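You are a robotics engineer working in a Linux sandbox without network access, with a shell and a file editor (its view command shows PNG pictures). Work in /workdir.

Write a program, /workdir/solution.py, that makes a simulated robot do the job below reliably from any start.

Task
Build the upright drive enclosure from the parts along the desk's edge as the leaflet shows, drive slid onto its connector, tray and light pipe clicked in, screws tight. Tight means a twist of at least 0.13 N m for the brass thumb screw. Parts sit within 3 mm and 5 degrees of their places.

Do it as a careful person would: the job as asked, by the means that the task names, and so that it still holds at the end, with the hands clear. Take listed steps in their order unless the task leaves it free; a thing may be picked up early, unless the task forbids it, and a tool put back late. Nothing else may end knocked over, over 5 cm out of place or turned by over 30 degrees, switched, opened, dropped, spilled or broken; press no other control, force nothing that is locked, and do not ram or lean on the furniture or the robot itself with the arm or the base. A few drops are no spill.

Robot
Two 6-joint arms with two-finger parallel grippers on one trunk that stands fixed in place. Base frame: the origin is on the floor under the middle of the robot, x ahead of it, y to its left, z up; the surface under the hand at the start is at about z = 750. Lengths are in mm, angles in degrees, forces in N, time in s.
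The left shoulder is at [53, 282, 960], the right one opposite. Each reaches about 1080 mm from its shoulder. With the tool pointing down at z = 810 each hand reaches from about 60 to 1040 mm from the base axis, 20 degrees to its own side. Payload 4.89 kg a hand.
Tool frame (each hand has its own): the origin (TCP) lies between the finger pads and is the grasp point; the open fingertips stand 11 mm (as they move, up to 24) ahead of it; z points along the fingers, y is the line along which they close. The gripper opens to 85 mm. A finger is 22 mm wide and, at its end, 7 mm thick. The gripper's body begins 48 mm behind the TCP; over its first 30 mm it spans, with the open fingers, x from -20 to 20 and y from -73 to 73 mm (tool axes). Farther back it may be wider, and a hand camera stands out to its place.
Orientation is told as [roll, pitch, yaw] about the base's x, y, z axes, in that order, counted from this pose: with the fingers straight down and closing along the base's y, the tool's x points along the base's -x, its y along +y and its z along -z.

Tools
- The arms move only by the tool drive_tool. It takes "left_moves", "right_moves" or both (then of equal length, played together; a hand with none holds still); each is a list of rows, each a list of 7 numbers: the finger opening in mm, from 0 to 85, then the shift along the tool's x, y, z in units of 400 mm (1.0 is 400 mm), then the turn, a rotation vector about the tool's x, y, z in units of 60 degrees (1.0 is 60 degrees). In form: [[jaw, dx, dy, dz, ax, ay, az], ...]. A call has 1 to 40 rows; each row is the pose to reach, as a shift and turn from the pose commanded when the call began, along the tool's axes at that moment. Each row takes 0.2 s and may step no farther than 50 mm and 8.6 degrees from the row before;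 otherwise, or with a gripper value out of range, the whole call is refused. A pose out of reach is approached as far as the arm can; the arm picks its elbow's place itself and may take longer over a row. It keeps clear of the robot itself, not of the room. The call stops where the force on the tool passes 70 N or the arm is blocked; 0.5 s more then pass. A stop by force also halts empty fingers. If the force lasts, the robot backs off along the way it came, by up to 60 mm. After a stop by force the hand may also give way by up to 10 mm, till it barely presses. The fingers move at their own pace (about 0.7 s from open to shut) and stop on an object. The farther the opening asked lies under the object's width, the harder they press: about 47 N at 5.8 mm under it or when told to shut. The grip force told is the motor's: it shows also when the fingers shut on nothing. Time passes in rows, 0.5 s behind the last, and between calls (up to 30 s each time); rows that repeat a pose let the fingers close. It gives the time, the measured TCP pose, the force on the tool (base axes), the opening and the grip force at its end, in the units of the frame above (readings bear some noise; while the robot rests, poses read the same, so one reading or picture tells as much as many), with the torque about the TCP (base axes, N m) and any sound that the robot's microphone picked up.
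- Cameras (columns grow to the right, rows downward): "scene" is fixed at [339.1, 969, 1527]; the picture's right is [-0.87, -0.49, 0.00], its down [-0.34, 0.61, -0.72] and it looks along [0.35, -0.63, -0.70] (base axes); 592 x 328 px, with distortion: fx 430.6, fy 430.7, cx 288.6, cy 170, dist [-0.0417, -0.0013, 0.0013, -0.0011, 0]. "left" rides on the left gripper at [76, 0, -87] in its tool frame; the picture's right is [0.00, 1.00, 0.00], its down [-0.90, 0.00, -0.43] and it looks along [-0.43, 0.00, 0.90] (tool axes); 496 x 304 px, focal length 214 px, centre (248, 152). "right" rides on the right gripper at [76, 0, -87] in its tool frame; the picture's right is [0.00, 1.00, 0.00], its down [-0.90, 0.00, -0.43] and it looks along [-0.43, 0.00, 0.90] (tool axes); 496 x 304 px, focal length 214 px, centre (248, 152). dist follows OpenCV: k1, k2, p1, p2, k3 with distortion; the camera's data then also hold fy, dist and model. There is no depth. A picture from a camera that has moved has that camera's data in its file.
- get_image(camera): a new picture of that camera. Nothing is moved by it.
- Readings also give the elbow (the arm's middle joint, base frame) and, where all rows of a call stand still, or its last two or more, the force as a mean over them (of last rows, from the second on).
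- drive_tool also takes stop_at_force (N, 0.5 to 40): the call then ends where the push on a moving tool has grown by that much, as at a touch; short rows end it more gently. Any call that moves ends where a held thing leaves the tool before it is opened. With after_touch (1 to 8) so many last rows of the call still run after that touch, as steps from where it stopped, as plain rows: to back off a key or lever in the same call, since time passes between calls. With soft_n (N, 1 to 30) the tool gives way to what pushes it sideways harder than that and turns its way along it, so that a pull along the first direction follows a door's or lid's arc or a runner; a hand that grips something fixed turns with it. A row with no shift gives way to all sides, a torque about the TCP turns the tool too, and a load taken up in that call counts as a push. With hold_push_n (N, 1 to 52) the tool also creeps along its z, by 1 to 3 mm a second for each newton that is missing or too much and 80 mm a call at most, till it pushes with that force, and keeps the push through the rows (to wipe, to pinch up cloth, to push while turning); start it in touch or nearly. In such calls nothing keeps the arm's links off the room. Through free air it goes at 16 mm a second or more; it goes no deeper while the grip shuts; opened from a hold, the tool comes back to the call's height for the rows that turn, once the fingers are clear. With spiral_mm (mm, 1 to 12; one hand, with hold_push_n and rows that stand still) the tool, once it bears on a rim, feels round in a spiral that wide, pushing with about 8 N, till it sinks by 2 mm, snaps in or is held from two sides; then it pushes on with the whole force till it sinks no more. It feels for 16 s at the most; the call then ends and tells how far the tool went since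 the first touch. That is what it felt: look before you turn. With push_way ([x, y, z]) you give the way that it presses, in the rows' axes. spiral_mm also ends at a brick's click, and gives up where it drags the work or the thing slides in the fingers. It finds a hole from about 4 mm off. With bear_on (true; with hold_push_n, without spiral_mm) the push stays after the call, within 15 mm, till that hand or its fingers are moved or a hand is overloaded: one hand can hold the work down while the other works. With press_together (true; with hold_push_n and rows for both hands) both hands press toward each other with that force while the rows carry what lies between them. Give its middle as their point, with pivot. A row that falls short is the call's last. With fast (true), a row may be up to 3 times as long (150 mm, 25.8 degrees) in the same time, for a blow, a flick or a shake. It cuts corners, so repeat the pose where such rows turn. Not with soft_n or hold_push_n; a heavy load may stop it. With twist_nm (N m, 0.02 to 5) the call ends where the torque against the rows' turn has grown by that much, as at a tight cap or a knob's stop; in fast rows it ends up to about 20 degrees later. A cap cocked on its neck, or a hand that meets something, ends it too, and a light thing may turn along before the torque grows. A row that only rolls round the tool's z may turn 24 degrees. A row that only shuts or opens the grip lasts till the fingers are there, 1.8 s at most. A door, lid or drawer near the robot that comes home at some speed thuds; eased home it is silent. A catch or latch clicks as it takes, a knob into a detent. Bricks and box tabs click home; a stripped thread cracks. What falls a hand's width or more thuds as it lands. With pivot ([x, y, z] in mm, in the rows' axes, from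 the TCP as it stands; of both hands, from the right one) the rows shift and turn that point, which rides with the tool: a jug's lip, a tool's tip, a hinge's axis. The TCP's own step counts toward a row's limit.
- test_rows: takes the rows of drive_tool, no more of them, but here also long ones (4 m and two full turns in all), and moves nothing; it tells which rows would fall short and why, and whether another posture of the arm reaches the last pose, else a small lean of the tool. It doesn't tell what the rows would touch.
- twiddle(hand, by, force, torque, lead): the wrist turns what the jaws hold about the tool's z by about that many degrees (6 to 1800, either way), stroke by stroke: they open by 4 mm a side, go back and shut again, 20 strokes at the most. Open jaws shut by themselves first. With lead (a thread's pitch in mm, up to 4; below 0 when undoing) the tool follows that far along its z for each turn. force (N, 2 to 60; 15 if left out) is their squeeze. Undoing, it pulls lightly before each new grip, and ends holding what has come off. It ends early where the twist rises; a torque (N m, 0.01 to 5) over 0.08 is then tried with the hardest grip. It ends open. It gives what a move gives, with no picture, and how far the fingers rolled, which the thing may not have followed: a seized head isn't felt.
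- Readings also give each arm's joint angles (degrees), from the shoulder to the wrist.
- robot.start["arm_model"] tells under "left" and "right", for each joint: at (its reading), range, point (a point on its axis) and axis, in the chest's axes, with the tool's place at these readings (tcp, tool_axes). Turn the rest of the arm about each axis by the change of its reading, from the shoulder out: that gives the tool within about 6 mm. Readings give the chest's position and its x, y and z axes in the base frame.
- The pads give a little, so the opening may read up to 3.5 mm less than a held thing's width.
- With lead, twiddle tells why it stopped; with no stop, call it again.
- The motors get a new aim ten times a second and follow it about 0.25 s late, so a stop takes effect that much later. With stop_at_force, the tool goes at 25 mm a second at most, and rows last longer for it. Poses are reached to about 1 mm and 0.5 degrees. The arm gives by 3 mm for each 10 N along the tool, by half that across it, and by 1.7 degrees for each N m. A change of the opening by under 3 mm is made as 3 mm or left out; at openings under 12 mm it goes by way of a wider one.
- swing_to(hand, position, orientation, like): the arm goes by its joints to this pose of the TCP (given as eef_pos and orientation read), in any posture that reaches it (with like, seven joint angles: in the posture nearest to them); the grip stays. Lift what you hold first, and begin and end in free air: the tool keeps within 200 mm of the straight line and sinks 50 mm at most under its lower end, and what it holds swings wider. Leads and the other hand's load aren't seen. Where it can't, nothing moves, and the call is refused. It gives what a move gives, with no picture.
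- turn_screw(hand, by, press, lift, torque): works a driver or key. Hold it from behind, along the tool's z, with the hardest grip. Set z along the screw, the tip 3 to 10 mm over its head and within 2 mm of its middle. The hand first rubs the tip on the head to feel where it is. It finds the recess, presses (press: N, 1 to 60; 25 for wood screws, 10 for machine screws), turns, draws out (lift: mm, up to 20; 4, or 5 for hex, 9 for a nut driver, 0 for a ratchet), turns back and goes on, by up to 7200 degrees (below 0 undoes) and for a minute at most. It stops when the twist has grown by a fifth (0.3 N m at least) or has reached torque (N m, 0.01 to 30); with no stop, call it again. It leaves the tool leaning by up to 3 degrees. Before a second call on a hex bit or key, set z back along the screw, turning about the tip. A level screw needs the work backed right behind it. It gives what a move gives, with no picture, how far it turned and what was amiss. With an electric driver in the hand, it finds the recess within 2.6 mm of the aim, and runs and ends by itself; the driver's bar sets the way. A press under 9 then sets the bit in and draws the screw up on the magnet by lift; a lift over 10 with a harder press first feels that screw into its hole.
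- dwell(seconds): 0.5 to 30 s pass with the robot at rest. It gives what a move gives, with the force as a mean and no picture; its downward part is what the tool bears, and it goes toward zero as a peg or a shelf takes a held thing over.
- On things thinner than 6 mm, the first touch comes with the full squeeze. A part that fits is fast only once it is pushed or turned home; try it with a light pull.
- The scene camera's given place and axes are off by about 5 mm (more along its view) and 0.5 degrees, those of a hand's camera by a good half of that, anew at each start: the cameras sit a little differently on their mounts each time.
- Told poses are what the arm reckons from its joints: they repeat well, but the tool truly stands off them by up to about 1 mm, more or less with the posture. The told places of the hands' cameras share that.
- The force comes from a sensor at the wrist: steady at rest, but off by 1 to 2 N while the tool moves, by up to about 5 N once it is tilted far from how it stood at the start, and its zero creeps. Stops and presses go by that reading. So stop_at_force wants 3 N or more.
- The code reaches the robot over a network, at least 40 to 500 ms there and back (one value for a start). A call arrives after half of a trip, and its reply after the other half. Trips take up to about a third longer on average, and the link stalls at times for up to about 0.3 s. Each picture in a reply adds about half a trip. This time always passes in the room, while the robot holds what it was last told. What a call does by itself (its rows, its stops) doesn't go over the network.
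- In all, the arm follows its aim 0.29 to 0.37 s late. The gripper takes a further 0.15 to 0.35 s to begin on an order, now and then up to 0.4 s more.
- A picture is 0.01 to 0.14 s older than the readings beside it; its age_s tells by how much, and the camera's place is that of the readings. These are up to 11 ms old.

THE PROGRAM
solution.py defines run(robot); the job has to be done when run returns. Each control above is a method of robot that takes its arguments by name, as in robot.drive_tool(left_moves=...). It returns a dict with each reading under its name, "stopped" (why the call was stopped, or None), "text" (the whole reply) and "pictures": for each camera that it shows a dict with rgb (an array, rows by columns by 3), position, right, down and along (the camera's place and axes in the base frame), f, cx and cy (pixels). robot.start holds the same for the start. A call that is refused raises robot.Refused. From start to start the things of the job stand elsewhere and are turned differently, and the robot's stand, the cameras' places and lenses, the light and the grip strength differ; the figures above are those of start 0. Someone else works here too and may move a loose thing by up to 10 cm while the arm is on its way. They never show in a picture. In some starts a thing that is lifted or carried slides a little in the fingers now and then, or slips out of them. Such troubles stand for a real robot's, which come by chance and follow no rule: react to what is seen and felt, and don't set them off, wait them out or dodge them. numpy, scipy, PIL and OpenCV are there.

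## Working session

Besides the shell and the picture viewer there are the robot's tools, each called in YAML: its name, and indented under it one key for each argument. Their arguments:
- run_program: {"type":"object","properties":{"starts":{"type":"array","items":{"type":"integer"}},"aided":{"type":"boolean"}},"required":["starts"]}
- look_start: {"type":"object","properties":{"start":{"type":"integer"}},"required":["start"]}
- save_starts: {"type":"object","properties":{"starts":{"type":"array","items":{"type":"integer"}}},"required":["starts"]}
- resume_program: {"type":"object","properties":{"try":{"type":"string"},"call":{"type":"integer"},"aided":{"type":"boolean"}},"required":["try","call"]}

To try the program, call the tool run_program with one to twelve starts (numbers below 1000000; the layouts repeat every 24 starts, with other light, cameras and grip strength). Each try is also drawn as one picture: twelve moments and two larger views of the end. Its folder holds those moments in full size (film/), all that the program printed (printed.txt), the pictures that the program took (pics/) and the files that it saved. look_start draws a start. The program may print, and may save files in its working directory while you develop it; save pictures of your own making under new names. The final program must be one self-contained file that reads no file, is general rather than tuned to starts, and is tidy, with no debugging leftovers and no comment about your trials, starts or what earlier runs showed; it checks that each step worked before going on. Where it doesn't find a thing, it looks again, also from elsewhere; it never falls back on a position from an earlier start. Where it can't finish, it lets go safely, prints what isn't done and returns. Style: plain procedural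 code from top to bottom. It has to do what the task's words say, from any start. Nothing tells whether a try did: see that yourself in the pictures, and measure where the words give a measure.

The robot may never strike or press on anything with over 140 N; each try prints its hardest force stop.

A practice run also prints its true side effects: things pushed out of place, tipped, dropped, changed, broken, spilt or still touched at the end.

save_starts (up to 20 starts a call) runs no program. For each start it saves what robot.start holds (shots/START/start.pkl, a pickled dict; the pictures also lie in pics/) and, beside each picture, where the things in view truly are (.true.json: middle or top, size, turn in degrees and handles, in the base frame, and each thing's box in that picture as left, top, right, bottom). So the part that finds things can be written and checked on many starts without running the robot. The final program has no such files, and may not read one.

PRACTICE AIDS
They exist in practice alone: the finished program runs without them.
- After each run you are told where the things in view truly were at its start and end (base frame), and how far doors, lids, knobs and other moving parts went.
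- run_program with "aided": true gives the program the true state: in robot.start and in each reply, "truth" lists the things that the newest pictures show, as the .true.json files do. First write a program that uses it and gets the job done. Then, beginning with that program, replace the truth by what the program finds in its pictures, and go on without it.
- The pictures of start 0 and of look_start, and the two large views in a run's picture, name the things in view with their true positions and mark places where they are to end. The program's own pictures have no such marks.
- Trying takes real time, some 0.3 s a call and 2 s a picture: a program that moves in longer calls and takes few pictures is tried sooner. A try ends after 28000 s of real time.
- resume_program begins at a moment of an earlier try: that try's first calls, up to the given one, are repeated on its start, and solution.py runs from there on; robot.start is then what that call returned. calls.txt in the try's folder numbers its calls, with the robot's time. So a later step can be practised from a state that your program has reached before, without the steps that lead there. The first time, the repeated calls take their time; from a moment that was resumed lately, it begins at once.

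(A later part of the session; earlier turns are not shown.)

```bash
cd /workdir && wc -l dev/src/*.py dev/*.py
```

```text
   139 dev/src/10_geometry.py
    69 dev/src/20_models.py
   123 dev/src/30_fit.py
    44 dev/src/35_calibrate.py
   139 dev/src/40_find.py
   236 dev/src/50_arm.py
   314 dev/src/60_plan.py
   145 dev/src/70_look.py
   357 dev/src/80_hands.py
    40 dev/ba.py
    41 dev/base.py
    16 dev/dim_tray.py
    50 dev/dims.py
    92 dev/dv.py
    17 dev/fit_truth.py
    69 dev/kin0.py
    23 dev/lay.py
  1566 dev/lib.py
    24 dev/ortho.py
    33 dev/plan_view.py
    28 dev/sr.py
    11 dev/sub.py
    12 dev/t1.py
    40 dev/t2.py
    30 dev/t3.py
    10 dev/t4.py
    10 dev/t5.py
    11 dev/t_cand.py
    19 dev/t_find.py
    36 dev/t_plan.py
    49 dev/t_sim.py
    82 dev/trace.py
    10 dev/truth.py
    14 dev/x.py
    13 dev/x1.py
    13 dev/x10.py
    14 dev/x11.py
    18 dev/x2.py
    16 dev/x3.py
    18 dev/x4.py
    18 dev/x5.py
    19 dev/x6.py
    10 dev/x7.py
     7 dev/x8.py
    20 dev/x9.py
    15 dev/x9b.py
    72 dev/x_base.py
  4152 total
```

```bash
cd /workdir && cat dev/src/10_geometry.py dev/src/20_models.py
```

```text
"""Builds the upright drive enclosure with two arms, guided by the hand cameras.

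Lengths are in mm, angles in degrees and forces in N. A pose is a 4 x 4 matrix,
a shape is a union of convex solids, and a body is a pair of shape and pose.
"""
import functools
import itertools
from types import SimpleNamespace

import cv2
import numpy as np
from numpy.linalg import inv, norm
from scipy.optimize import least_squares
from scipy.spatial import ConvexHull, cKDTree
from scipy.spatial.transform import Rotation


# ---------------------------------------------------------------- geometry

def shift(x=0, y=0, z=0):
    pose = np.eye(4)
    pose[:3, 3] = x, y, z
    return pose


def turn(x=0, y=0, z=0):
    """The pose that turns by this rotation vector."""
    pose = np.eye(4)
    pose[:3, :3] = cv2.Rodrigues(np.radians([x, y, z], dtype=float))[0]
    return pose


def turn_of(pose):
    return Rotation.from_matrix(pose[:3, :3]).as_rotvec(degrees=True)


def nudge(step):
    """The pose made of a shift and a rotation vector, given as six numbers."""
    return shift(*step[:3]) @ turn(*step[3:])


def step_of(pose):
    return np.r_[pose[:3, 3], turn_of(pose)]


def carry(pose, points):
    return points @ pose[:3, :3].T + pose[:3, 3]


def unit(vectors):
    return vectors / (norm(vectors, axis=-1, keepdims=True) + 1e-9)


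def box(xs, ys, zs):
    """The corners of a box; a single number stands for a width about zero."""
    spans = [span if np.ndim(span) else (-span / 2, span / 2) for span in (xs, ys, zs)]
    return np.array(list(itertools.product(*spans)), float)


def ring(diameter, z, x=0, y=0, sides=16):
    angles = np.arange(sides) * 2 * np.pi / sides
    return np.c_[x + diameter / 2 * np.cos(angles), y + diameter / 2 * np.sin(angles), np.full(sides, z)]


def rod(diameter, zs, x=0, y=0, sides=16):
    return np.vstack([ring(diameter, z, x, y, sides) for z in zs])


def both_sides(*solids):
    return [corners * (1, side, 1) for corners in solids for side in (1, -1)]


def make_shape(*solids, marks=(), spacing=2.5, colour=(185, 185, 185)):
    """The faces of convex solids, and points along their edges and along loops drawn on them."""
    planes, edges = [], []
    for corners in solids:
        hull = ConvexHull(corners)
        planes.append(np.unique(hull.equations.round(5) + 0.0, axis=0))
        for face, corner in np.ndindex(hull.neighbors.shape):
            other = hull.neighbors[face, corner]
            normals = hull.equations[[face, other], :3]
            if face < other and normals[0] @ normals[1] < 0.999:
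                edges.append([*corners[np.delete(hull.simplices[face], corner)], *normals])
    for loop in marks:
        normal = unit(np.cross(loop[1] - loop[0], loop[2] - loop[1]))
        edges += [[a, b, normal, normal] for a, b in zip(loop, np.roll(loop, -1, axis=0))]
    edges = np.array(edges)
    counts = np.ceil(norm(edges[:, 1] - edges[:, 0], axis=1) / spacing).astype(int)
    share = np.concatenate([(np.arange(count) + 0.5) / count for count in counts])[:, None]
    start, end, first, second = np.repeat(edges, counts, axis=0).transpose(1, 0, 2)
    corners = np.vstack(solids)
    middle = (corners.min(axis=0) + corners.max(axis=0)) / 2
    shape = SimpleNamespace(solids=solids, corners=corners, middle=middle, planes=np.vstack(planes),
                            radius=norm(corners - middle, axis=1).max(), colour=np.float32(colour),
                            firsts=np.cumsum([0] + [len(faces) for faces in planes[:-1]]))
    points = start + share * (end - start)
    bend = (first * second).sum(axis=1)
    across, left, right = (distance(shape, points + 0.1 * way) > 0
                           for way in (first + second, first - second, second - first))
    real = across & ((bend > 0.999) | (left & right))
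    shape.points, shape.along = points[real], unit(end - start)[real]
    shape.normals = np.stack([first, second])[:, real]
    shape.rounded = ((bend > 0.85) & (bend < 0.999))[real]
    return shape


def distance(shape, points):
    """How far points, in the shape's own frame, lie outside it at least."""
    heights = shape.planes[:, :3] @ points.T + shape.planes[:, 3:]
    return np.maximum.reduceat(heights, shape.firsts).min(axis=0)


def gap(bodies, others, enough=12):
    """The least distance between two groups of bodies, told up to `enough`."""
    least = enough
    for one, other in itertools.product(bodies, others):
        (a, a_pose), (b, b_pose) = one, other
        if norm(carry(a_pose, a.middle) - carry(b_pose, b.middle)) > a.radius + b.radius + least:
            continue
        for (a, a_pose), (b, b_pose) in (one, other), (other, one):
            points = carry(inv(b_pose) @ a_pose, a.points)
            near = (abs(points - b.middle) < b.corners.max(axis=0) - b.middle + enough).all(axis=1)
            if near.any():
                least = min(least, distance(b, points[near]).min())
    return least


def screened(body, eye, points, margin):
    """Which points the body, grown by the margin, hides from the eye."""
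    shape, pose = body
    planes = shape.planes @ inv(pose)
    near = (planes[:, :3] @ eye + planes[:, 3] - margin)[:, None]
    far = planes[:, :3] @ points.T + planes[:, 3:] - margin
    crossing = near / (near - far + 1e-9)
    enter = np.where(near > 0, np.where(far > 0, 2, crossing), 0)
    leave = np.where((near <= 0) & (far > 0), crossing, 1)
    return (np.maximum.reduceat(enter, shape.firsts) < np.minimum.reduceat(leave, shape.firsts)).any(axis=0)


# ---------------------------------------------------------------- the parts

# Each part's frame is parallel to the tray's once it is fitted: x toward the thick post, z up.
DESK = 750
PEGS, POCKETS, SCREW_HOLES, PIPE_HOLE = (-36, 15), (-62, -10, 40), (-104, 104), 68
ARROWS = {'stand': np.array([(59, -36.5, 10), (69.5, -32, 10), (59, -27.5, 10)]),
          'sleeve': np.array([(28, -7.5, 120), (47, 0, 120), (28, 7.5, 120)])}
SHAPES = {
    'stand': make_shape(box(148.6, 82.6, (0, 9.5)), *(np.vstack([rod(9, (9.5, 14.5), x), ring(6, 17, x)]) for x in PEGS),
                        marks=[ARROWS['stand']]),
    'tray': make_shape(
        box(226, 41, (0, 7.5)), box((-113, -95), 34.4, (7.5, 112.5)), box((79, 113), 34.4, (7.5, 112.5)),
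        box((-113, -95), 32.6, (112.5, 126)), box((79, 113), 32.6, (112.5, 126)),
        *both_sides(np.vstack([box((-95, 64), (13.8, 17.2), (7.5, 24.5)), box((-95, 64), (16.9, 17.2), (7.5, 26.7))]),
                    box((64, 79), (15.6, 17.2), (7.5, 28))),
        marks=[*(ring(5, 126, x) for x in SCREW_HOLES), *(ring(9.7, 7.5, x) for x in PEGS),
               *(box(25.3, 25.3, (7.5, 7.5))[[0, 4, 6, 2]] + (x, 0, 0) for x in POCKETS)]),
    'pad': make_shape(box(24, 24, (0, 10)), spacing=1.5, colour=(95, 170, 220)),
    'board': make_shape(box(13, 30, (0, 96)), box((-14, -6.5), (7.2, 11.1), (16, 58.5)), colour=(110, 180, 135)),
    'drive': make_shape(np.vstack([box((-70.7, 73.5), (-10.4, 12.9), (0, 101.6)), box(147, (-10.4, 12.9), (5, 96.6))]),
                        box(138, (-13, -10.4), (4, 97.6)), marks=[ring(3.1, 101.6, x, 6.6) for x in (-56.5, 3.5, 45)]),
    'wedge': make_shape(box(10.9, 24, (0, 104)), colour=(240, 190, 130)),
    'rail': make_shape(box(124, 12, (0, 10)), rod(3, (-4, 0), -50.8), rod(3, (-4, 0), 50.8), colour=(236, 212, 90)),
    'sleeve': make_shape(box(226, 40.5, (118, 120)), *both_sides(box(226, (18.2, 20.25), (0, 118))),
                         marks=[ARROWS['sleeve'], ring(6.3, 120, PIPE_HOLE), *(ring(5.7, 120, x) for x in SCREW_HOLES)]),
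    'screw': make_shape(np.vstack([ring(18.3, 12, sides=24), ring(19.5, 0, sides=24)]), rod(4.5, (-11, 0)),
                        spacing=1.5, colour=(205, 175, 65)),
    'pipe': make_shape(np.vstack([rod(13, (0, 9.2)), ring(9.5, 11)]), np.vstack([rod(6, (-12.6, 0)), ring(3.8, -15)]),
                       spacing=1.2),
    'rail holder': make_shape(box(140, 24, (0, 10))),
    'parts holder': make_shape(box(220, 50, (0, 20))),
    'drive holder': make_shape(*both_sides(box(164, (15, 30), (0, 22))), box((-82, -75), 30, (0, 22)),
                               box((75, 82), 30, (0, 22))),
    'leaflet': make_shape(np.vstack([box(420, 193, (0, 3)), box(420, (57, 57), (265, 265))]), spacing=6),
}


# ---------------------------------------------------------------- the robot's shape

SIDES = {'left': 1, 'right': -1}
DOWN = turn(y=180)
CAMERA = shift(76, 0, -87) @ turn(y=-25.5) @ turn(z=90)
PALM = make_shape(rod(79, (-142, -78), sides=12), rod(92, (-200, -142), sides=8),
                  box((-54, -30), 34, (-135, -83)), box((30, 95), 40, (-150, -105)),
                  carry(CAMERA, box(46, 46, (-30, 2))), spacing=8)
WRIST = make_shape(rod(116, (-60, 62), sides=8), spacing=12)
FOREARM = make_shape(rod(116, (-55, 447), sides=8), spacing=20)


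def fingertip(opening):
    """How far the fingertips stand ahead of the TCP."""
    return np.sqrt(57.5 ** 2 - (opening / 2 - 5.6) ** 2) - 33


@functools.lru_cache(maxsize=None)
def fingers(opening):
    y, z = opening / 2, fingertip(opening)
    back = [(y + 8, z - 6), (y + 13, z - 17), (y + 15, z - 38), (y + 8, z - 38)]
    links = [(y + 1, z - 38), (y + 15, z - 38), (y + 31, z - 47), (63 + y / 7, -64 - y / 2), (63, -92), (5, -80)]
    return make_shape(*both_sides(box(22, (y, y + 8), (z - 38, z)),
                                  np.array([(x, *corner) for x in (-8, 8) for corner in back]),
                                  np.array([(x, *corner) for x in (-20, 20) for corner in links])),
                      box(64, 62, (-90, -71)), spacing=4)


def hand_bodies(tool, opening):
    return [(fingers(round(opening)), tool), (PALM, tool)]
```

```bash
cd /workdir && cat dev/src/30_fit.py dev/src/35_calibrate.py dev/src/40_find.py
```

```text
# ---------------------------------------------------------------- fitting shapes to pictures

LIGHT = ((np.arange(256) / 64) ** 2.2).astype(np.float32)


def project(view, points):
    """Pixels and depths of points of the base frame."""
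    local = carry(inv(view.pose), points)
    return view.f * local[..., :2] / np.maximum(local[..., 2:], 1) + view.centre, local[..., 2]


def colours_at(image, pixels):
    return cv2.remap(image, pixels.astype(np.float32), None, cv2.INTER_CUBIC, borderMode=cv2.BORDER_REPLICATE)


def in_sight(view, points, screens=()):
    """Which points lie within the picture, with neither the fingers nor the screens before them."""
    pixels, depth = project(view, points)
    seen = (depth > 25) & (abs(pixels - view.centre) < view.centre - 3).all(axis=1)
    for body in *view.hand, *screens:
        if seen.any():
            seen[seen] = ~screened(body, view.pose[:3, 3], points[seen], 0.8)
    return seen


def make_view(rgb, hand, mount, width, f, centre):
    """A picture, with the poses of the hand and its camera, and the pixels that the fingers leave clear."""
    view = SimpleNamespace(rgb=rgb, tool=hand, pose=hand @ mount, f=f, centre=centre, hand=hand_bodies(hand, width)[:1])
    rows, columns = np.mgrid[2:rgb.shape[0]:4, 2:rgb.shape[1]:4]
    rays = np.dstack([columns - centre[0], rows - centre[1], 0 * rows + f]).reshape(-1, 3)
    clear = ~screened(view.hand[0], view.pose[:3, 3], carry(view.pose, rays), 1).reshape(rows.shape)
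    view.clear = cv2.resize(clear.astype(np.uint8), rgb.shape[1::-1])
    return view


def visible_edges(bodies, view, screens=()):
    """Points on the edges in sight, the edges' directions, and which of them border a face that is lit from above."""
    eye, edges = view.pose[:3, 3], []
    for shape, pose in bodies:
        points = carry(pose, shape.points)
        facing = (shape.normals * (carry(inv(pose), eye) - shape.points)).sum(axis=2) > 0
        seen = np.where(shape.rounded, facing[0] != facing[1], facing[0] | facing[1])
        for body in bodies:
            seen[seen] = ~screened(body, eye, points[seen], -0.05)
        seen[seen] = in_sight(view, points[seen], screens)
        lit = (facing & (shape.normals @ pose[2, :3] > 0.6)).any(axis=0)
        edges.append((points[seen], shape.along[seen] @ pose[:3, :3].T, lit[seen]))
    return [np.concatenate(column) for column in zip(*edges)]


def edges_across(view, pixels, tangents, normals, reach):
    """Offsets and weights of the picture's edges that cross the normals within `reach` pixels."""
    offsets = np.arange(-reach - 1.5, reach + 1.6, 0.5)
    lines, image = pixels[:, None] + offsets[:, None] * normals[:, None], LIGHT[view.rgb]
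    strips = np.array([colours_at(image, lines + aside * tangents[:, None]) for aside in (-1.2, 0, 1.2)])
    profile = strips.mean(axis=0)
    rise = norm(profile[:, 3:] - profile[:, :-3], axis=2)
    before, here, after = rise[:, :-2], rise[:, 1:-1], rise[:, 2:]
    skew = norm(strips[2] - strips[0], axis=2)[:, 2:-3]
    level = (abs(profile[:, 4:-1] + profile[:, 1:-4]).mean(axis=2) / 2 + 0.03) ** 0.77
    contrast = np.maximum(0, (here - 0.6 * skew) / level - 0.1) * ((here > before) & (here >= after))
    strongest = cv2.dilate(contrast, np.ones((1, 11)))
    weights = contrast / (contrast + 0.2) * np.minimum(1, 2.5 * contrast / (strongest + 1e-6)) ** 2
    places = offsets[2:-3] + 0.25 + 0.25 * ((after - before) / (2 * here - before - after + 1e-9)).clip(-1, 1)
    best = np.argsort(-weights, axis=1)[:, :2 + reach // 3]
    return np.take_along_axis(places, best, axis=1), np.take_along_axis(weights, best, axis=1)


def edge_cues(view, points, along, lit, frame, reach):
    """For each expected edge point: how a step in the frame moves it, the edges found near it, and its trust."""
    pixels, _ = project(view, points)
    runs = project(view, points + along)[0] - pixels
    tangents = unit(runs)
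    normals = tangents[:, ::-1] * (1, -1)
    slopes = [((project(view, carry(frame @ nudge(step) @ inv(frame), points))[0] - pixels) * normals).sum(axis=1)
              for step in 0.01 * np.eye(6)]
    places, weights = edges_across(view, pixels, tangents, normals, reach)
    near = cKDTree(pixels).query(pixels, 12)[1] % len(pixels)
    apart = ((pixels[near] - pixels[:, None]) * normals[:, None]).sum(axis=2)
    rival = ((abs((tangents[near] * tangents[:, None]).sum(axis=2)) > 0.95)
             & (norm(np.cross(points[near] - points[:, None], along[:, None]), axis=2) > 0.8))
    merged = (rival & (abs(apart) < 2) & (lit[near] >= lit[:, None])).any(axis=1)
    trust = np.minimum(1, 1.5 * norm(runs, axis=1)) * np.where(merged, 0.05, np.where(lit, 1, 0.5))
    if reach <= 3:
        claimed = abs(places[..., None] - apart[:, None]) + 1 < abs(places[..., None])
        weights = weights * ~(claimed & rival[:, None]).any(axis=2)
    return 100 * np.array(slopes).T, places, weights * trust[:, None], trust


def fit(bodies, views, frame, spread, screens=()):
    """Finds the rigid motion, within about `spread` in the frame's axes, that lays the bodies on the pictures' edges.

    Gives the motion and the share of their edges that the pictures bear out.
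    """
    spread = np.array(spread, float)
    total, match = np.zeros(6), 0.0
    depth = min(norm(carry(pose, shape.middle) - view.pose[:3, 3]) for view in views for shape, pose in bodies)
    widest = int(np.clip(2.5 * spread[:3].max() * views[0].f / depth + 3, 4, 18))
    for reach, widths in (widest, (2.5, 2, 1.5, 1, 1, 0.7)), (3, (1.2, 0.8, 0.6)), (3, (0.6, 0.5, 0.5)):
        motion = frame @ nudge(total) @ inv(frame)
        moved = [(shape, motion @ pose) for shape, pose in bodies]
        edges = [(view, *visible_edges(moved, view, screens)) for view in views]
        cues = [edge_cues(*seen, motion @ frame, reach) for seen in edges if len(seen[1]) >= 8]
        if not cues:
            return np.eye(4), 0.0
        every = 1 + sum(len(cue[0]) for cue in cues) // (500 if reach > 3 else 2000)
        slopes, places, weights, trust = (np.concatenate(column)[::every] for column in zip(*cues))
        steps = np.random.default_rng(0).normal(size=(60 if reach > 3 else 1, 6)) * spread
        steps[0] = 0
        for width in widths:
            misses = places - (steps @ slopes.T)[..., None]
            pulls = weights * np.exp(-0.5 * (misses / width) ** 2)
            miss = np.take_along_axis(misses, pulls.argmax(axis=2)[..., None], axis=2)[..., 0]
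            pull = pulls.max(axis=2)
            stiffness = (slopes.T * pull[:, None]) @ slopes + np.diag(spread ** -2)
            force = (pull * miss) @ slopes - (total + steps) / spread ** 2
            steps = steps + np.linalg.solve(stiffness, force[..., None])[..., 0]
        matches = pull.sum(axis=1) / (trust.sum() + 2)
        best = np.argmax(matches - 0.003 * (((total + steps) / spread) ** 2).sum(axis=1))
        total, match = step_of(nudge(total) @ nudge(steps[best])), matches[best]
    return frame @ nudge(total) @ inv(frame), match


def mount_from_fingers(views, mount, offsets):
    """The camera's pose on its hand, shifted until the bright sides of the open fingers are where they are seen."""
    sides = make_shape(*both_sides(box((7, 11.4), (43.75, 49), (-26.5, 7.3))), spacing=1)
    from_hand = [SimpleNamespace(**{**vars(view), 'pose': mount, 'hand': []}) for view in views]
    guesses = [shift(*offset) for offset in itertools.product(offsets, repeat=3)]
    fits = [(*fit([(sides, guess)], from_hand, guess, (2, 2, 2, 0.001, 0.001, 0.001)), guess) for guess in guesses]
    motion, _, guess = max(fits, key=lambda result: result[1])
    return inv(motion @ guess) @ mount


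def mount_from_parallax(views, mount):
    """The camera's pose on its hand, turned about the fingers until the rays to features seen twice meet."""
    sift = cv2.SIFT_create(1200, contrastThreshold=0.012, enable_precise_upscale=True)
    features, pairs = [], []
    for view in views:
        keys, codes = sift.detectAndCompute(cv2.cvtColor(view.rgb, cv2.COLOR_RGB2GRAY), cv2.erode(view.clear, disc(6)))
        rays = np.array([[*(key.pt - view.centre) / view.f, 1] for key in keys])
        ways = rays @ view.pose[:3, :3].T
        spots = view.pose[:3, 3] + ways * (DESK - view.pose[2, 3]) / ways[:, 2:]
        features.append(SimpleNamespace(tool=view.tool, rays=rays, codes=codes, spots=spots))
    for a, b in itertools.combinations(features, 2):
        near = norm(a.spots[:, None] - b.spots, axis=2) < 40
        pairs += [(a.rays[match.queryIdx], b.rays[match.trainIdx], inv(a.tool) @ b.tool)
                  for match in cv2.BFMatcher().match(a.codes, b.codes, near.astype(np.uint8)) if match.distance < 230]
    first, second, between = (np.array(column) for column in zip(*pairs))

    def turned(angles):
        return shift(9, 0, -10) @ turn(*angles) @ shift(-9, 0, 10) @ mount

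    def misses(angles):
        relative = inv(turned(angles)) @ between @ turned(angles)
        essential = np.cross(relative[:, :3, 3:], relative[:, :3, :3], axis=1)
        line_a, line_b = np.einsum('nij,nj->ni', essential, second), np.einsum('nij,ni->nj', essential, first)
        return views[0].f * (first * line_a).sum(axis=1) / norm(np.c_[line_a[:, :2], line_b[:, :2]], axis=1)

    guess = min(itertools.product(np.arange(-0.9, 1, 0.3), repeat=3), key=lambda angles: np.minimum(abs(misses(angles)), 1).sum())
    return turned(guess + least_squares(lambda more: misses(guess + more), np.zeros(3), loss='cauchy', f_scale=0.3).x)


def calibrate(views):
    rough = mount_from_fingers(views[:4], CAMERA, (-5, 0, 5))
    return mount_from_fingers(views, mount_from_parallax(views, rough), (0,))


# ---------------------------------------------------------------- finding things in pictures

UPRIGHT = np.eye(4)
# The ways in which a part can lie on the desk, and how readily each is believed.
RESTS = {'tray': [(UPRIGHT, 1), (turn(x=91.8), 1), (turn(x=-91.8), 1)],
         'board': [(UPRIGHT, 1), (turn(y=90), 0.7), (turn(x=90), 0.7), (turn(x=-90), 0.7)],
         'wedge': [(UPRIGHT, 1), (turn(y=90), 0.7), (turn(x=90), 0.7)],
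         'rail': [(UPRIGHT, 1), (turn(x=90), 1), (turn(y=90), 0.7), (turn(x=180), 0.7)],
         'screw': [(UPRIGHT, 1), (turn(y=90), 1), (turn(y=180), 0.7)],
         'pipe': [(turn(y=90), 1), (UPRIGHT, 0.7), (turn(y=180), 0.7)]}
TILTING = 'stand', 'tray', 'board', 'sleeve'
# Spots that tell a part's ends apart, and the mix of colours in which they stand out.
TELLTALES = {'stand': (ARROWS['stand'].mean(axis=0, keepdims=True), (1, -1, 0)),
             'sleeve': (ARROWS['sleeve'].mean(axis=0, keepdims=True), (1, -1, 0)),
             'drive': (box(70, (-13, -13), (45, 80)), (1, 1, 1)),
             'board': (box((-14, -14), (9, 9), (35, 52)), (0, -1, 0))}


def likeness(rgb, colour):
    """How much pixels look like the colour in any usual light. Grey stands for white and bare metal too."""
    levels = np.log(np.float32(rgb) + 15)
    level = levels @ np.full(3, 1 / 3, np.float32)
    tint = np.einsum('...i,...i', levels, levels) - 3 * level ** 2
    if not np.ptp(colour):
        return np.minimum(1, np.exp(2.2 * (level - 5.3))) * np.exp(-tint / 0.03)
    wanted = np.log(colour + 15)
    wanted -= wanted.mean()
    along = levels @ unit(wanted)
    return (along / norm(wanted)).clip(0, 1) ** 2 * np.exp((along ** 2 - tint) / (0.02 + 0.06 * along ** 2))


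def plan_view(views, colour, area, height, cell, screens=()):
    """For each cell of a level area: how far the views agree that it has the colour.

    Screens that are higher or of a like colour are left out.
    """
    plane = np.array([[0, cell, area[0][0]], [cell, 0, area[0][1]], [0, 0, height], [0, 0, 1]])
    size = (np.subtract(area[1], area[0])[::-1] / cell).astype(int)
    solids = [carry(pose, solid) for shape, pose in screens for solid in shape.solids
              if carry(pose, solid)[:, 2].max() > height or norm(shape.colour - colour) < 70]
    total = 0
    for view in views:
        clear = view.clear.copy()
        for corners in solids:
            pixels, depth = project(view, corners)
            if depth.max() > 25:
                cv2.fillConvexPoly(clear, cv2.convexHull(pixels.round().astype(np.int32)), 0)
        clear = cv2.erode(clear, None).astype(np.float32)
        lens = np.array([[view.f, 0, view.centre[0], 0], [0, view.f, view.centre[1], 0], [0, 0, 1, 0]])
        total += cv2.warpPerspective(np.dstack([likeness(view.rgb, colour) * clear, clear]), lens @ inv(view.pose) @ plane,
                                     size, flags=cv2.INTER_LINEAR | cv2.WARP_INVERSE_MAP)
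    total += 0.05 * cv2.GaussianBlur(total, None, 20 / cell)
    return total[..., 0] / (total[..., 1] + 1e-4)


def disc(radius):
    return cv2.getStructuringElement(cv2.MORPH_ELLIPSE, (2 * radius + 1,) * 2)


def resting(kind, rest, x=0, y=0, yaw=0, floor=DESK):
    """The pose of a part that lies in that way, with its middle over (x, y)."""
    middle, foot = carry(rest, SHAPES[kind].middle), carry(rest, SHAPES[kind].corners)[:, 2].min()
    return shift(x, y, floor) @ turn(z=yaw) @ shift(-middle[0], -middle[1], -foot) @ rest


def outlines(kind, rest, views, area, screens, floor):
    """The poses at which the outline of the part's top best fits a patch of its colour, with their scores."""
    shape, pose = SHAPES[kind], resting(kind, rest, floor=floor)
    cell = 1.5 if shape.radius < 20 else 2 + shape.radius // 100
    top = DESK + 5 if kind == 'leaflet' else carry(pose, shape.corners)[:, 2].max()
    half = int((norm(carry(pose, shape.corners)[:, :2], axis=1).max()) / cell) + 8
    grid = np.mgrid[-half:half + 1, -half:half + 1, 0:7].transpose(1, 2, 3, 0) * (cell, cell, -1.8) + (0, 0, top - 1)
    inside = (distance(shape, carry(inv(pose), grid.reshape(-1, 3))) < 0).reshape(grid.shape[:3]).any(axis=2)
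    inside = inside.astype(np.float32)
    around = cv2.dilate(inside, disc(7)) - cv2.dilate(inside, disc(1))
    template = inside / inside.sum() - 1.25 * around / around.sum()
    layer = plan_view(views, shape.colour, np.add(area, [[-half * cell], [half * cell]]), top - 1, cell, screens)
    scores, yaws = np.zeros((2, *layer[half:-half, half:-half].shape))
    period = next(90 * turns for turns in (1, 2, 4) if abs(np.rot90(inside, turns) - inside).sum() < 0.02 * inside.sum())
    for yaw in np.arange(0, period, min(15, 150 / half)):
        turned = cv2.warpAffine(template, cv2.getRotationMatrix2D((half, half), yaw, 1), template.shape)
        score = cv2.filter2D(layer, -1, turned)[half:-half, half:-half]
        yaws[score > scores] = yaw
        scores = np.maximum(scores, score)
    peaks = np.argwhere((scores == cv2.dilate(scores, np.ones((15, 15)))) & (scores > 0.05))
    peaks = sorted(map(tuple, peaks), key=lambda peak: -scores[peak])[:4]
    return [(scores[peak], resting(kind, rest, *(area[0] + cell * np.array(peak)), yaws[peak], floor)) for peak in peaks]


def right_way_round(kind, pose, views):
    """The pose, or the same turned end for end, whichever shows the part's telltale."""
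    def contrast(candidate):
        spots, mix = TELLTALES[kind]
        spots, seen = carry(candidate, spots), []
        for view in views:
            open_to_view = in_sight(view, spots) & ~screened((SHAPES[kind], candidate), view.pose[:3, 3], spots, -0.05)
            seen += list(colours_at(view.rgb, project(view, spots)[0][None])[0, open_to_view] @ mix)
        return np.mean(seen) if seen else np.nan

    flipped = pose @ turn(z=180)
    if kind == 'leaflet':
        return pose if pose[0, 1] > 0 else flipped
    return flipped if kind in TELLTALES and contrast(flipped) > contrast(pose) else pose


def refined(kind, pose, views, screens, aside=1.5, up=1, tilt=0.1):
    """The pose fitted to the views, and how well it fits. It may be off by about that much to begin with."""
    shape = SHAPES[kind]
    spread = aside, aside, up, tilt, tilt, aside * (0.3 + 70 / norm(np.ptp(carry(pose, shape.corners), axis=0)[:2]))
    motion, match = fit([(shape, pose)], views, shift(*carry(pose, shape.middle)), spread, screens)
    return motion @ pose, match


def desk_front(views):
    """Where, all along the desk and from every side, the floor gives way to its darker top."""
    grid = np.mgrid[480:780:3, -400:401:20, DESK:DESK + 1].transpose(1, 2, 3, 0)[:, :, 0]
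    drops, counts = 0, 1
    for view in views:
        seen = in_sight(view, grid.reshape(-1, 3)).reshape(grid.shape[:2])
        levels = np.log(colours_at(view.rgb, project(view, grid)[0]).mean(axis=2) + 30)
        drops += (levels[:-4] - levels[4:]) * (seen[:-4] & seen[4:])
        counts += seen[:-4] & seen[4:]
    return grid[np.median(drops / counts, axis=1).argmax() + 2, 0, 0]


def find(kind, views, area, screens, floor=DESK):
    """The likeliest pose of such a part within the area, and its score."""
    best = None, 0
    for rest, odds in RESTS.get(kind, [(UPRIGHT, 1)]):
        for score, pose in outlines('drive holder' if kind == 'drive' else kind, rest, views, area, screens, floor):
            score *= odds
            if score > best[1]:
                tilt = 0.1 + (kind in TILTING)
                pose, _ = refined(kind, shift(z=2) @ right_way_round(kind, pose, views), views, screens, 3, 4, tilt / 3)
                pose, match = refined(kind, right_way_round(kind, pose, views), views, screens, 2, 1.5, tilt)
                best = max(best, (pose, score * match), key=lambda found: found[1])
    return best
```

```bash
cd /workdir && cat dev/src/50_arm.py
```

```text
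# ---------------------------------------------------------------- what is known, and moving the arms

class Setback(Exception):
    """A step did not go as planned."""


state = SimpleNamespace()
SHOULDER = np.array([60, 420, 960])
JOINT_RANGES = np.array([(-165, 165), (-90, 108), (10, 160), (-60, 268), (20, 160), (-171, 171)])


def tool(side):
    roll, pitch, yaw = state.reading[side + '_orientation']
    return shift(*state.reading[side + '_eef_pos']) @ turn(z=yaw) @ turn(y=pitch) @ turn(x=roll) @ DOWN


def opening(side):
    return state.reading[side + '_gripper_width']


def gripping(side):
    return state.jaws[side] == 0 and opening(side) > 4


def other(side):
    return 'right' if side == 'left' else 'left'


def held(side):
    return next((thing for thing in state.things if thing.hand == side), None)


def body(thing):
    return SHAPES[thing.kind], thing.pose


def note(reading):
    """Takes in a reply of the robot; held things have moved with their hands."""
    state.reading = reading
    state.clicked |= any(sound in reading['text'].partition('heard')[2] for sound in ('snap', 'click'))
    for thing in state.things:
        if thing.hand:
            thing.pose = tool(thing.hand) @ thing.in_hand
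    return reading


def mirrored(side, pose):
    mirror = np.diag([1, SIDES[side], 1, 1])
    return mirror @ pose @ mirror


def links(side, angles):
    """Poses of the forearm, the two wrist housings and the tool."""
    forearm = shift(*SHOULDER) @ turn(z=-angles[0]) @ turn(y=angles[1]) @ shift(z=425) @ turn(y=angles[2])
    inner = forearm @ shift(y=-134, z=392) @ turn(y=-angles[3])
    outer = inner @ shift(100) @ turn(x=angles[4] - 90)
    hand = outer @ turn(z=angles[5]) @ DOWN @ shift(z=242)
    return [mirrored(side, pose) for pose in (forearm, inner @ turn(y=90), outer, hand)]


def leeway(angles):
    return np.minimum(angles - JOINT_RANGES[:, 0], JOINT_RANGES[:, 1] - angles)


def joints(side, pose, spare=0):
    """The joint angles that put the tool at the pose, or None where a joint has less than that to spare."""
    pose = mirrored(side, pose)
    x, y, z = pose[:3, 3] - 242 * pose[:3, 2] - SHOULDER
    out = np.sqrt(max(0, x * x + y * y - 134 ** 2))
    pan = np.arctan2(-134, out) - np.arctan2(y, x)
    axes = turn(z=np.degrees(pan)) @ pose @ DOWN
    pitch, roll, spin = np.arctan2(axes[0, 2], axes[2, 2]), np.arccos(axes[1, 2].clip(-1, 1)), np.arctan2(*axes[1, :2])
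    out, z = out - 100 * np.cos(pitch), z + 100 * np.sin(pitch)
    elbow = np.arccos(np.clip((out * out + z * z - 425 ** 2 - 392 ** 2) / (2 * 425 * 392), -1, 1))
    lift = np.arctan2(out, z) - np.arctan2(392 * np.sin(elbow), 425 + 392 * np.cos(elbow))
    angles = np.degrees([pan, lift, elbow, lift + elbow - pitch, roll, spin])
    return angles if leeway(angles).min() > spare else None


def arm_bodies(side, pose, width):
    return [*hand_bodies(pose, width), *zip((FOREARM, WRIST, WRIST), links(side, joints(side, pose, -np.inf)))]


def lowest(bodies):
    return min(carry(pose, shape.corners)[:, 2].min() for shape, pose in bodies)


def on_desk(*but):
    """The bodies of all things that no hand holds, but for the given ones."""
    return [body(thing) for thing in state.things if not thing.hand and not any(thing is each for each in but)]


def arm_gap(side, pose, width, obstacles):
    """The room that the arm has at the pose. All but the fingers stay above the height of desk clutter."""
    jaws, *rest = arm_bodies(side, pose, width)
    room = min(lowest(rest) - DESK - 25, 12 * (lowest([jaws]) - DESK + 1.5))
    return room if room < 0 else min(room, gap([jaws], obstacles), gap(rest, obstacles, 15) - 3)


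def drive(side, poses, **options):
    """Moves the tool through the poses. Gives the reason if it was stopped."""
    for first in range(0, len(poses), 40):
        origin = inv(tool(side))
        rows = [[float(state.jaws[side]), *(step_of(origin @ pose) / np.repeat((400, 60), 3)).tolist()]
                for pose in poses[first:first + 40]]
        if note(state.robot.drive_tool(**{side + '_moves': rows}, **options))['stopped']:
            break
    return state.reading['stopped']


def straight(start, goal, stride):
    step = step_of(inv(start) @ goal)
    count = int(max(norm(step[:3]) / stride, norm(step[3:]) / 7)) + 1
    return [start @ nudge(step * (row + 1) / count) for row in range(count)]


def move(side, goal, stride=10, **options):
    if joints(side, goal) is None:
        raise Setback(f'the {side} arm is at the end of its reach')
    return drive(side, straight(tool(side), goal, stride), **options)


def feel(side, goal, stride=2.5):
    """Moves slowly toward the goal. Tells whether something was touched on the way."""
    return move(side, goal, stride, stop_at_force=6)


def press(side, push, way=(0, 0, -1), poses=None, **options):
    way = tool(side)[:3, :3].T @ way
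    drive(side, poses or [tool(side)] * 8, hold_push_n=push, push_way=way.tolist(), **options)


def set_jaws(side, width):
    state.jaws[side] = width
    drive(side, [tool(side)] * 4)


def settle(side, goal, point, finest):
    """Brings a point that rides with the tool, told as it lies at the goal, as near to its place as the arm can."""
    for tolerance in finest + np.array([0, 0, 0, 0.05, 0.05, 0.1, 0.15, 0.25, 0.4]):
        error = point - carry(tool(side) @ inv(goal), point)
        if norm(turn_of(inv(tool(side)) @ goal)) > 1.5 * tolerance:
            move(side, goal, 5)
        elif norm(error * (1, 1, 0.4)) > tolerance:
            move(side, shift(*error) @ tool(side), 5)


def toward_shoulder(side, point):
    return unit((SHOULDER * (1, SIDES[side], 1) - point) * (1, 1, 0))


def raised(side, pose, height):
    """Poses from this one up to the height, drawn toward the shoulder as far as the reach demands."""
    poses = [pose]
    for z in np.linspace(pose[2, 3], height, max(1, int(np.ceil((height - pose[2, 3]) / 25)) + 1))[1:]:
        pulled = (shift(*pull * toward_shoulder(side, pose[:3, 3])) @ shift(z=z - poses[-1][2, 3]) @ poses[-1]
                  for pull in range(0, 36, 5))
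        poses += itertools.islice((pose for pose in pulled if joints(side, pose) is not None), 1)
        if poses[-1][2, 3] < z - 1:
            break
    return poses


def swing(side, start, goal):
    """Poses along which the joints turn evenly."""
    first, last = joints(side, start, -np.inf), joints(side, goal)
    count = int(norm((last - first) / (2, 2, 3.5, 5, 6, 6.5)) + 1)
    share = np.linspace(0, 1, count + 2)[1:-1]
    poses = [start, *(links(side, first + (last - first) * part)[-1] for part in share), goal]
    return [pose for a, b in zip(poses, poses[1:]) for pose in straight(a, b, 40)]


def rest_pose(side):
    return shift(450, 470 * SIDES[side], 1080) @ DOWN


def route(side, goal, obstacles):
    """A way to the goal on which the arm and its load touch nothing, or None. Long ways lead high above the parts."""
    start, load = tool(side), held(side)

    def cargo(pose):
        return [(SHAPES[load.kind], pose @ load.in_hand)] if load else []

    def room(pose, width):
        return min(arm_gap(side, pose, width, obstacles), gap(cargo(pose), obstacles))

    def above(pose, level):
        return pose[2, 3] + DESK + level - lowest(cargo(pose) + hand_bodies(pose, 0))

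    def clear(poses, width, needed):
        return all(room(pose, width) >= needed for pose in poses)

    before, after = opening(side), opening(side) if load else state.jaws[side]
    leaving, arriving = min(8, room(start, before) - 1), min(8, room(goal, after) - 1)
    levels = (170, 230, 290, 140, 90, 40) if norm((goal - start)[:2, 3]) > 130 else (40, 90, 140, 170, 230, 290)
    for needed, level in itertools.product((11, 5, min(2, leaving, arriving)), levels):
        up, down = raised(side, start, above(start, level)), raised(side, goal, above(goal, level))
        across = swing(side, up[-1], down[-1])
        if (all(above(pose, 20) < pose[2, 3] for pose in across) and clear(across, max(before, after), needed)
                and clear(up, before, min(needed, leaving)) and clear(down, after, min(needed, arriving))):
            return up, across + down[::-1]
    return None


def travel(side, goal, width=None):
    """Goes to the goal through free air and sets the jaws on the way. The other arm rests unless it holds something."""
    idle = other(side)
    if not gripping(idle) and not np.allclose(goal, rest_pose(side)):
        rest(idle)
    before, after = state.jaws[side], state.jaws[side] if width is None else width
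    state.jaws[side] = after
    obstacles = on_desk() + arm_bodies(idle, tool(idle), opening(idle))
    legs = joints(side, goal) is not None and route(side, goal, obstacles)
    state.jaws[side] = before
    if not legs:
        raise Setback(f'the {side} arm has no free way')
    for state.jaws[side], poses in zip((before, after), legs) if after > before else [(after, sum(legs, []))]:
        if drive(side, poses):
            raise Setback(f'the {side} arm was stopped on its way')


def rest(side):
    if norm((tool(side) - rest_pose(side))[:3, 3]) > 10:
        travel(side, rest_pose(side))


def look(side):
    """Takes a picture with the hand's camera."""
    picture = state.robot.get_image(camera=side)['pictures'][side]
    hand = tool(side)
    axes = Rotation.from_matrix(np.array([picture[axis] for axis in ('right', 'down', 'along')]).T)
    hand[:3, :3] = axes.as_matrix() @ CAMERA[:3, :3].T
    state.lens = {'f': picture['f'], 'centre': np.array([picture['cx'], picture['cy']]) - 0.5}
    return make_view(np.asarray(picture['rgb'], np.uint8), hand, state.mounts[side], opening(side), **state.lens)
```

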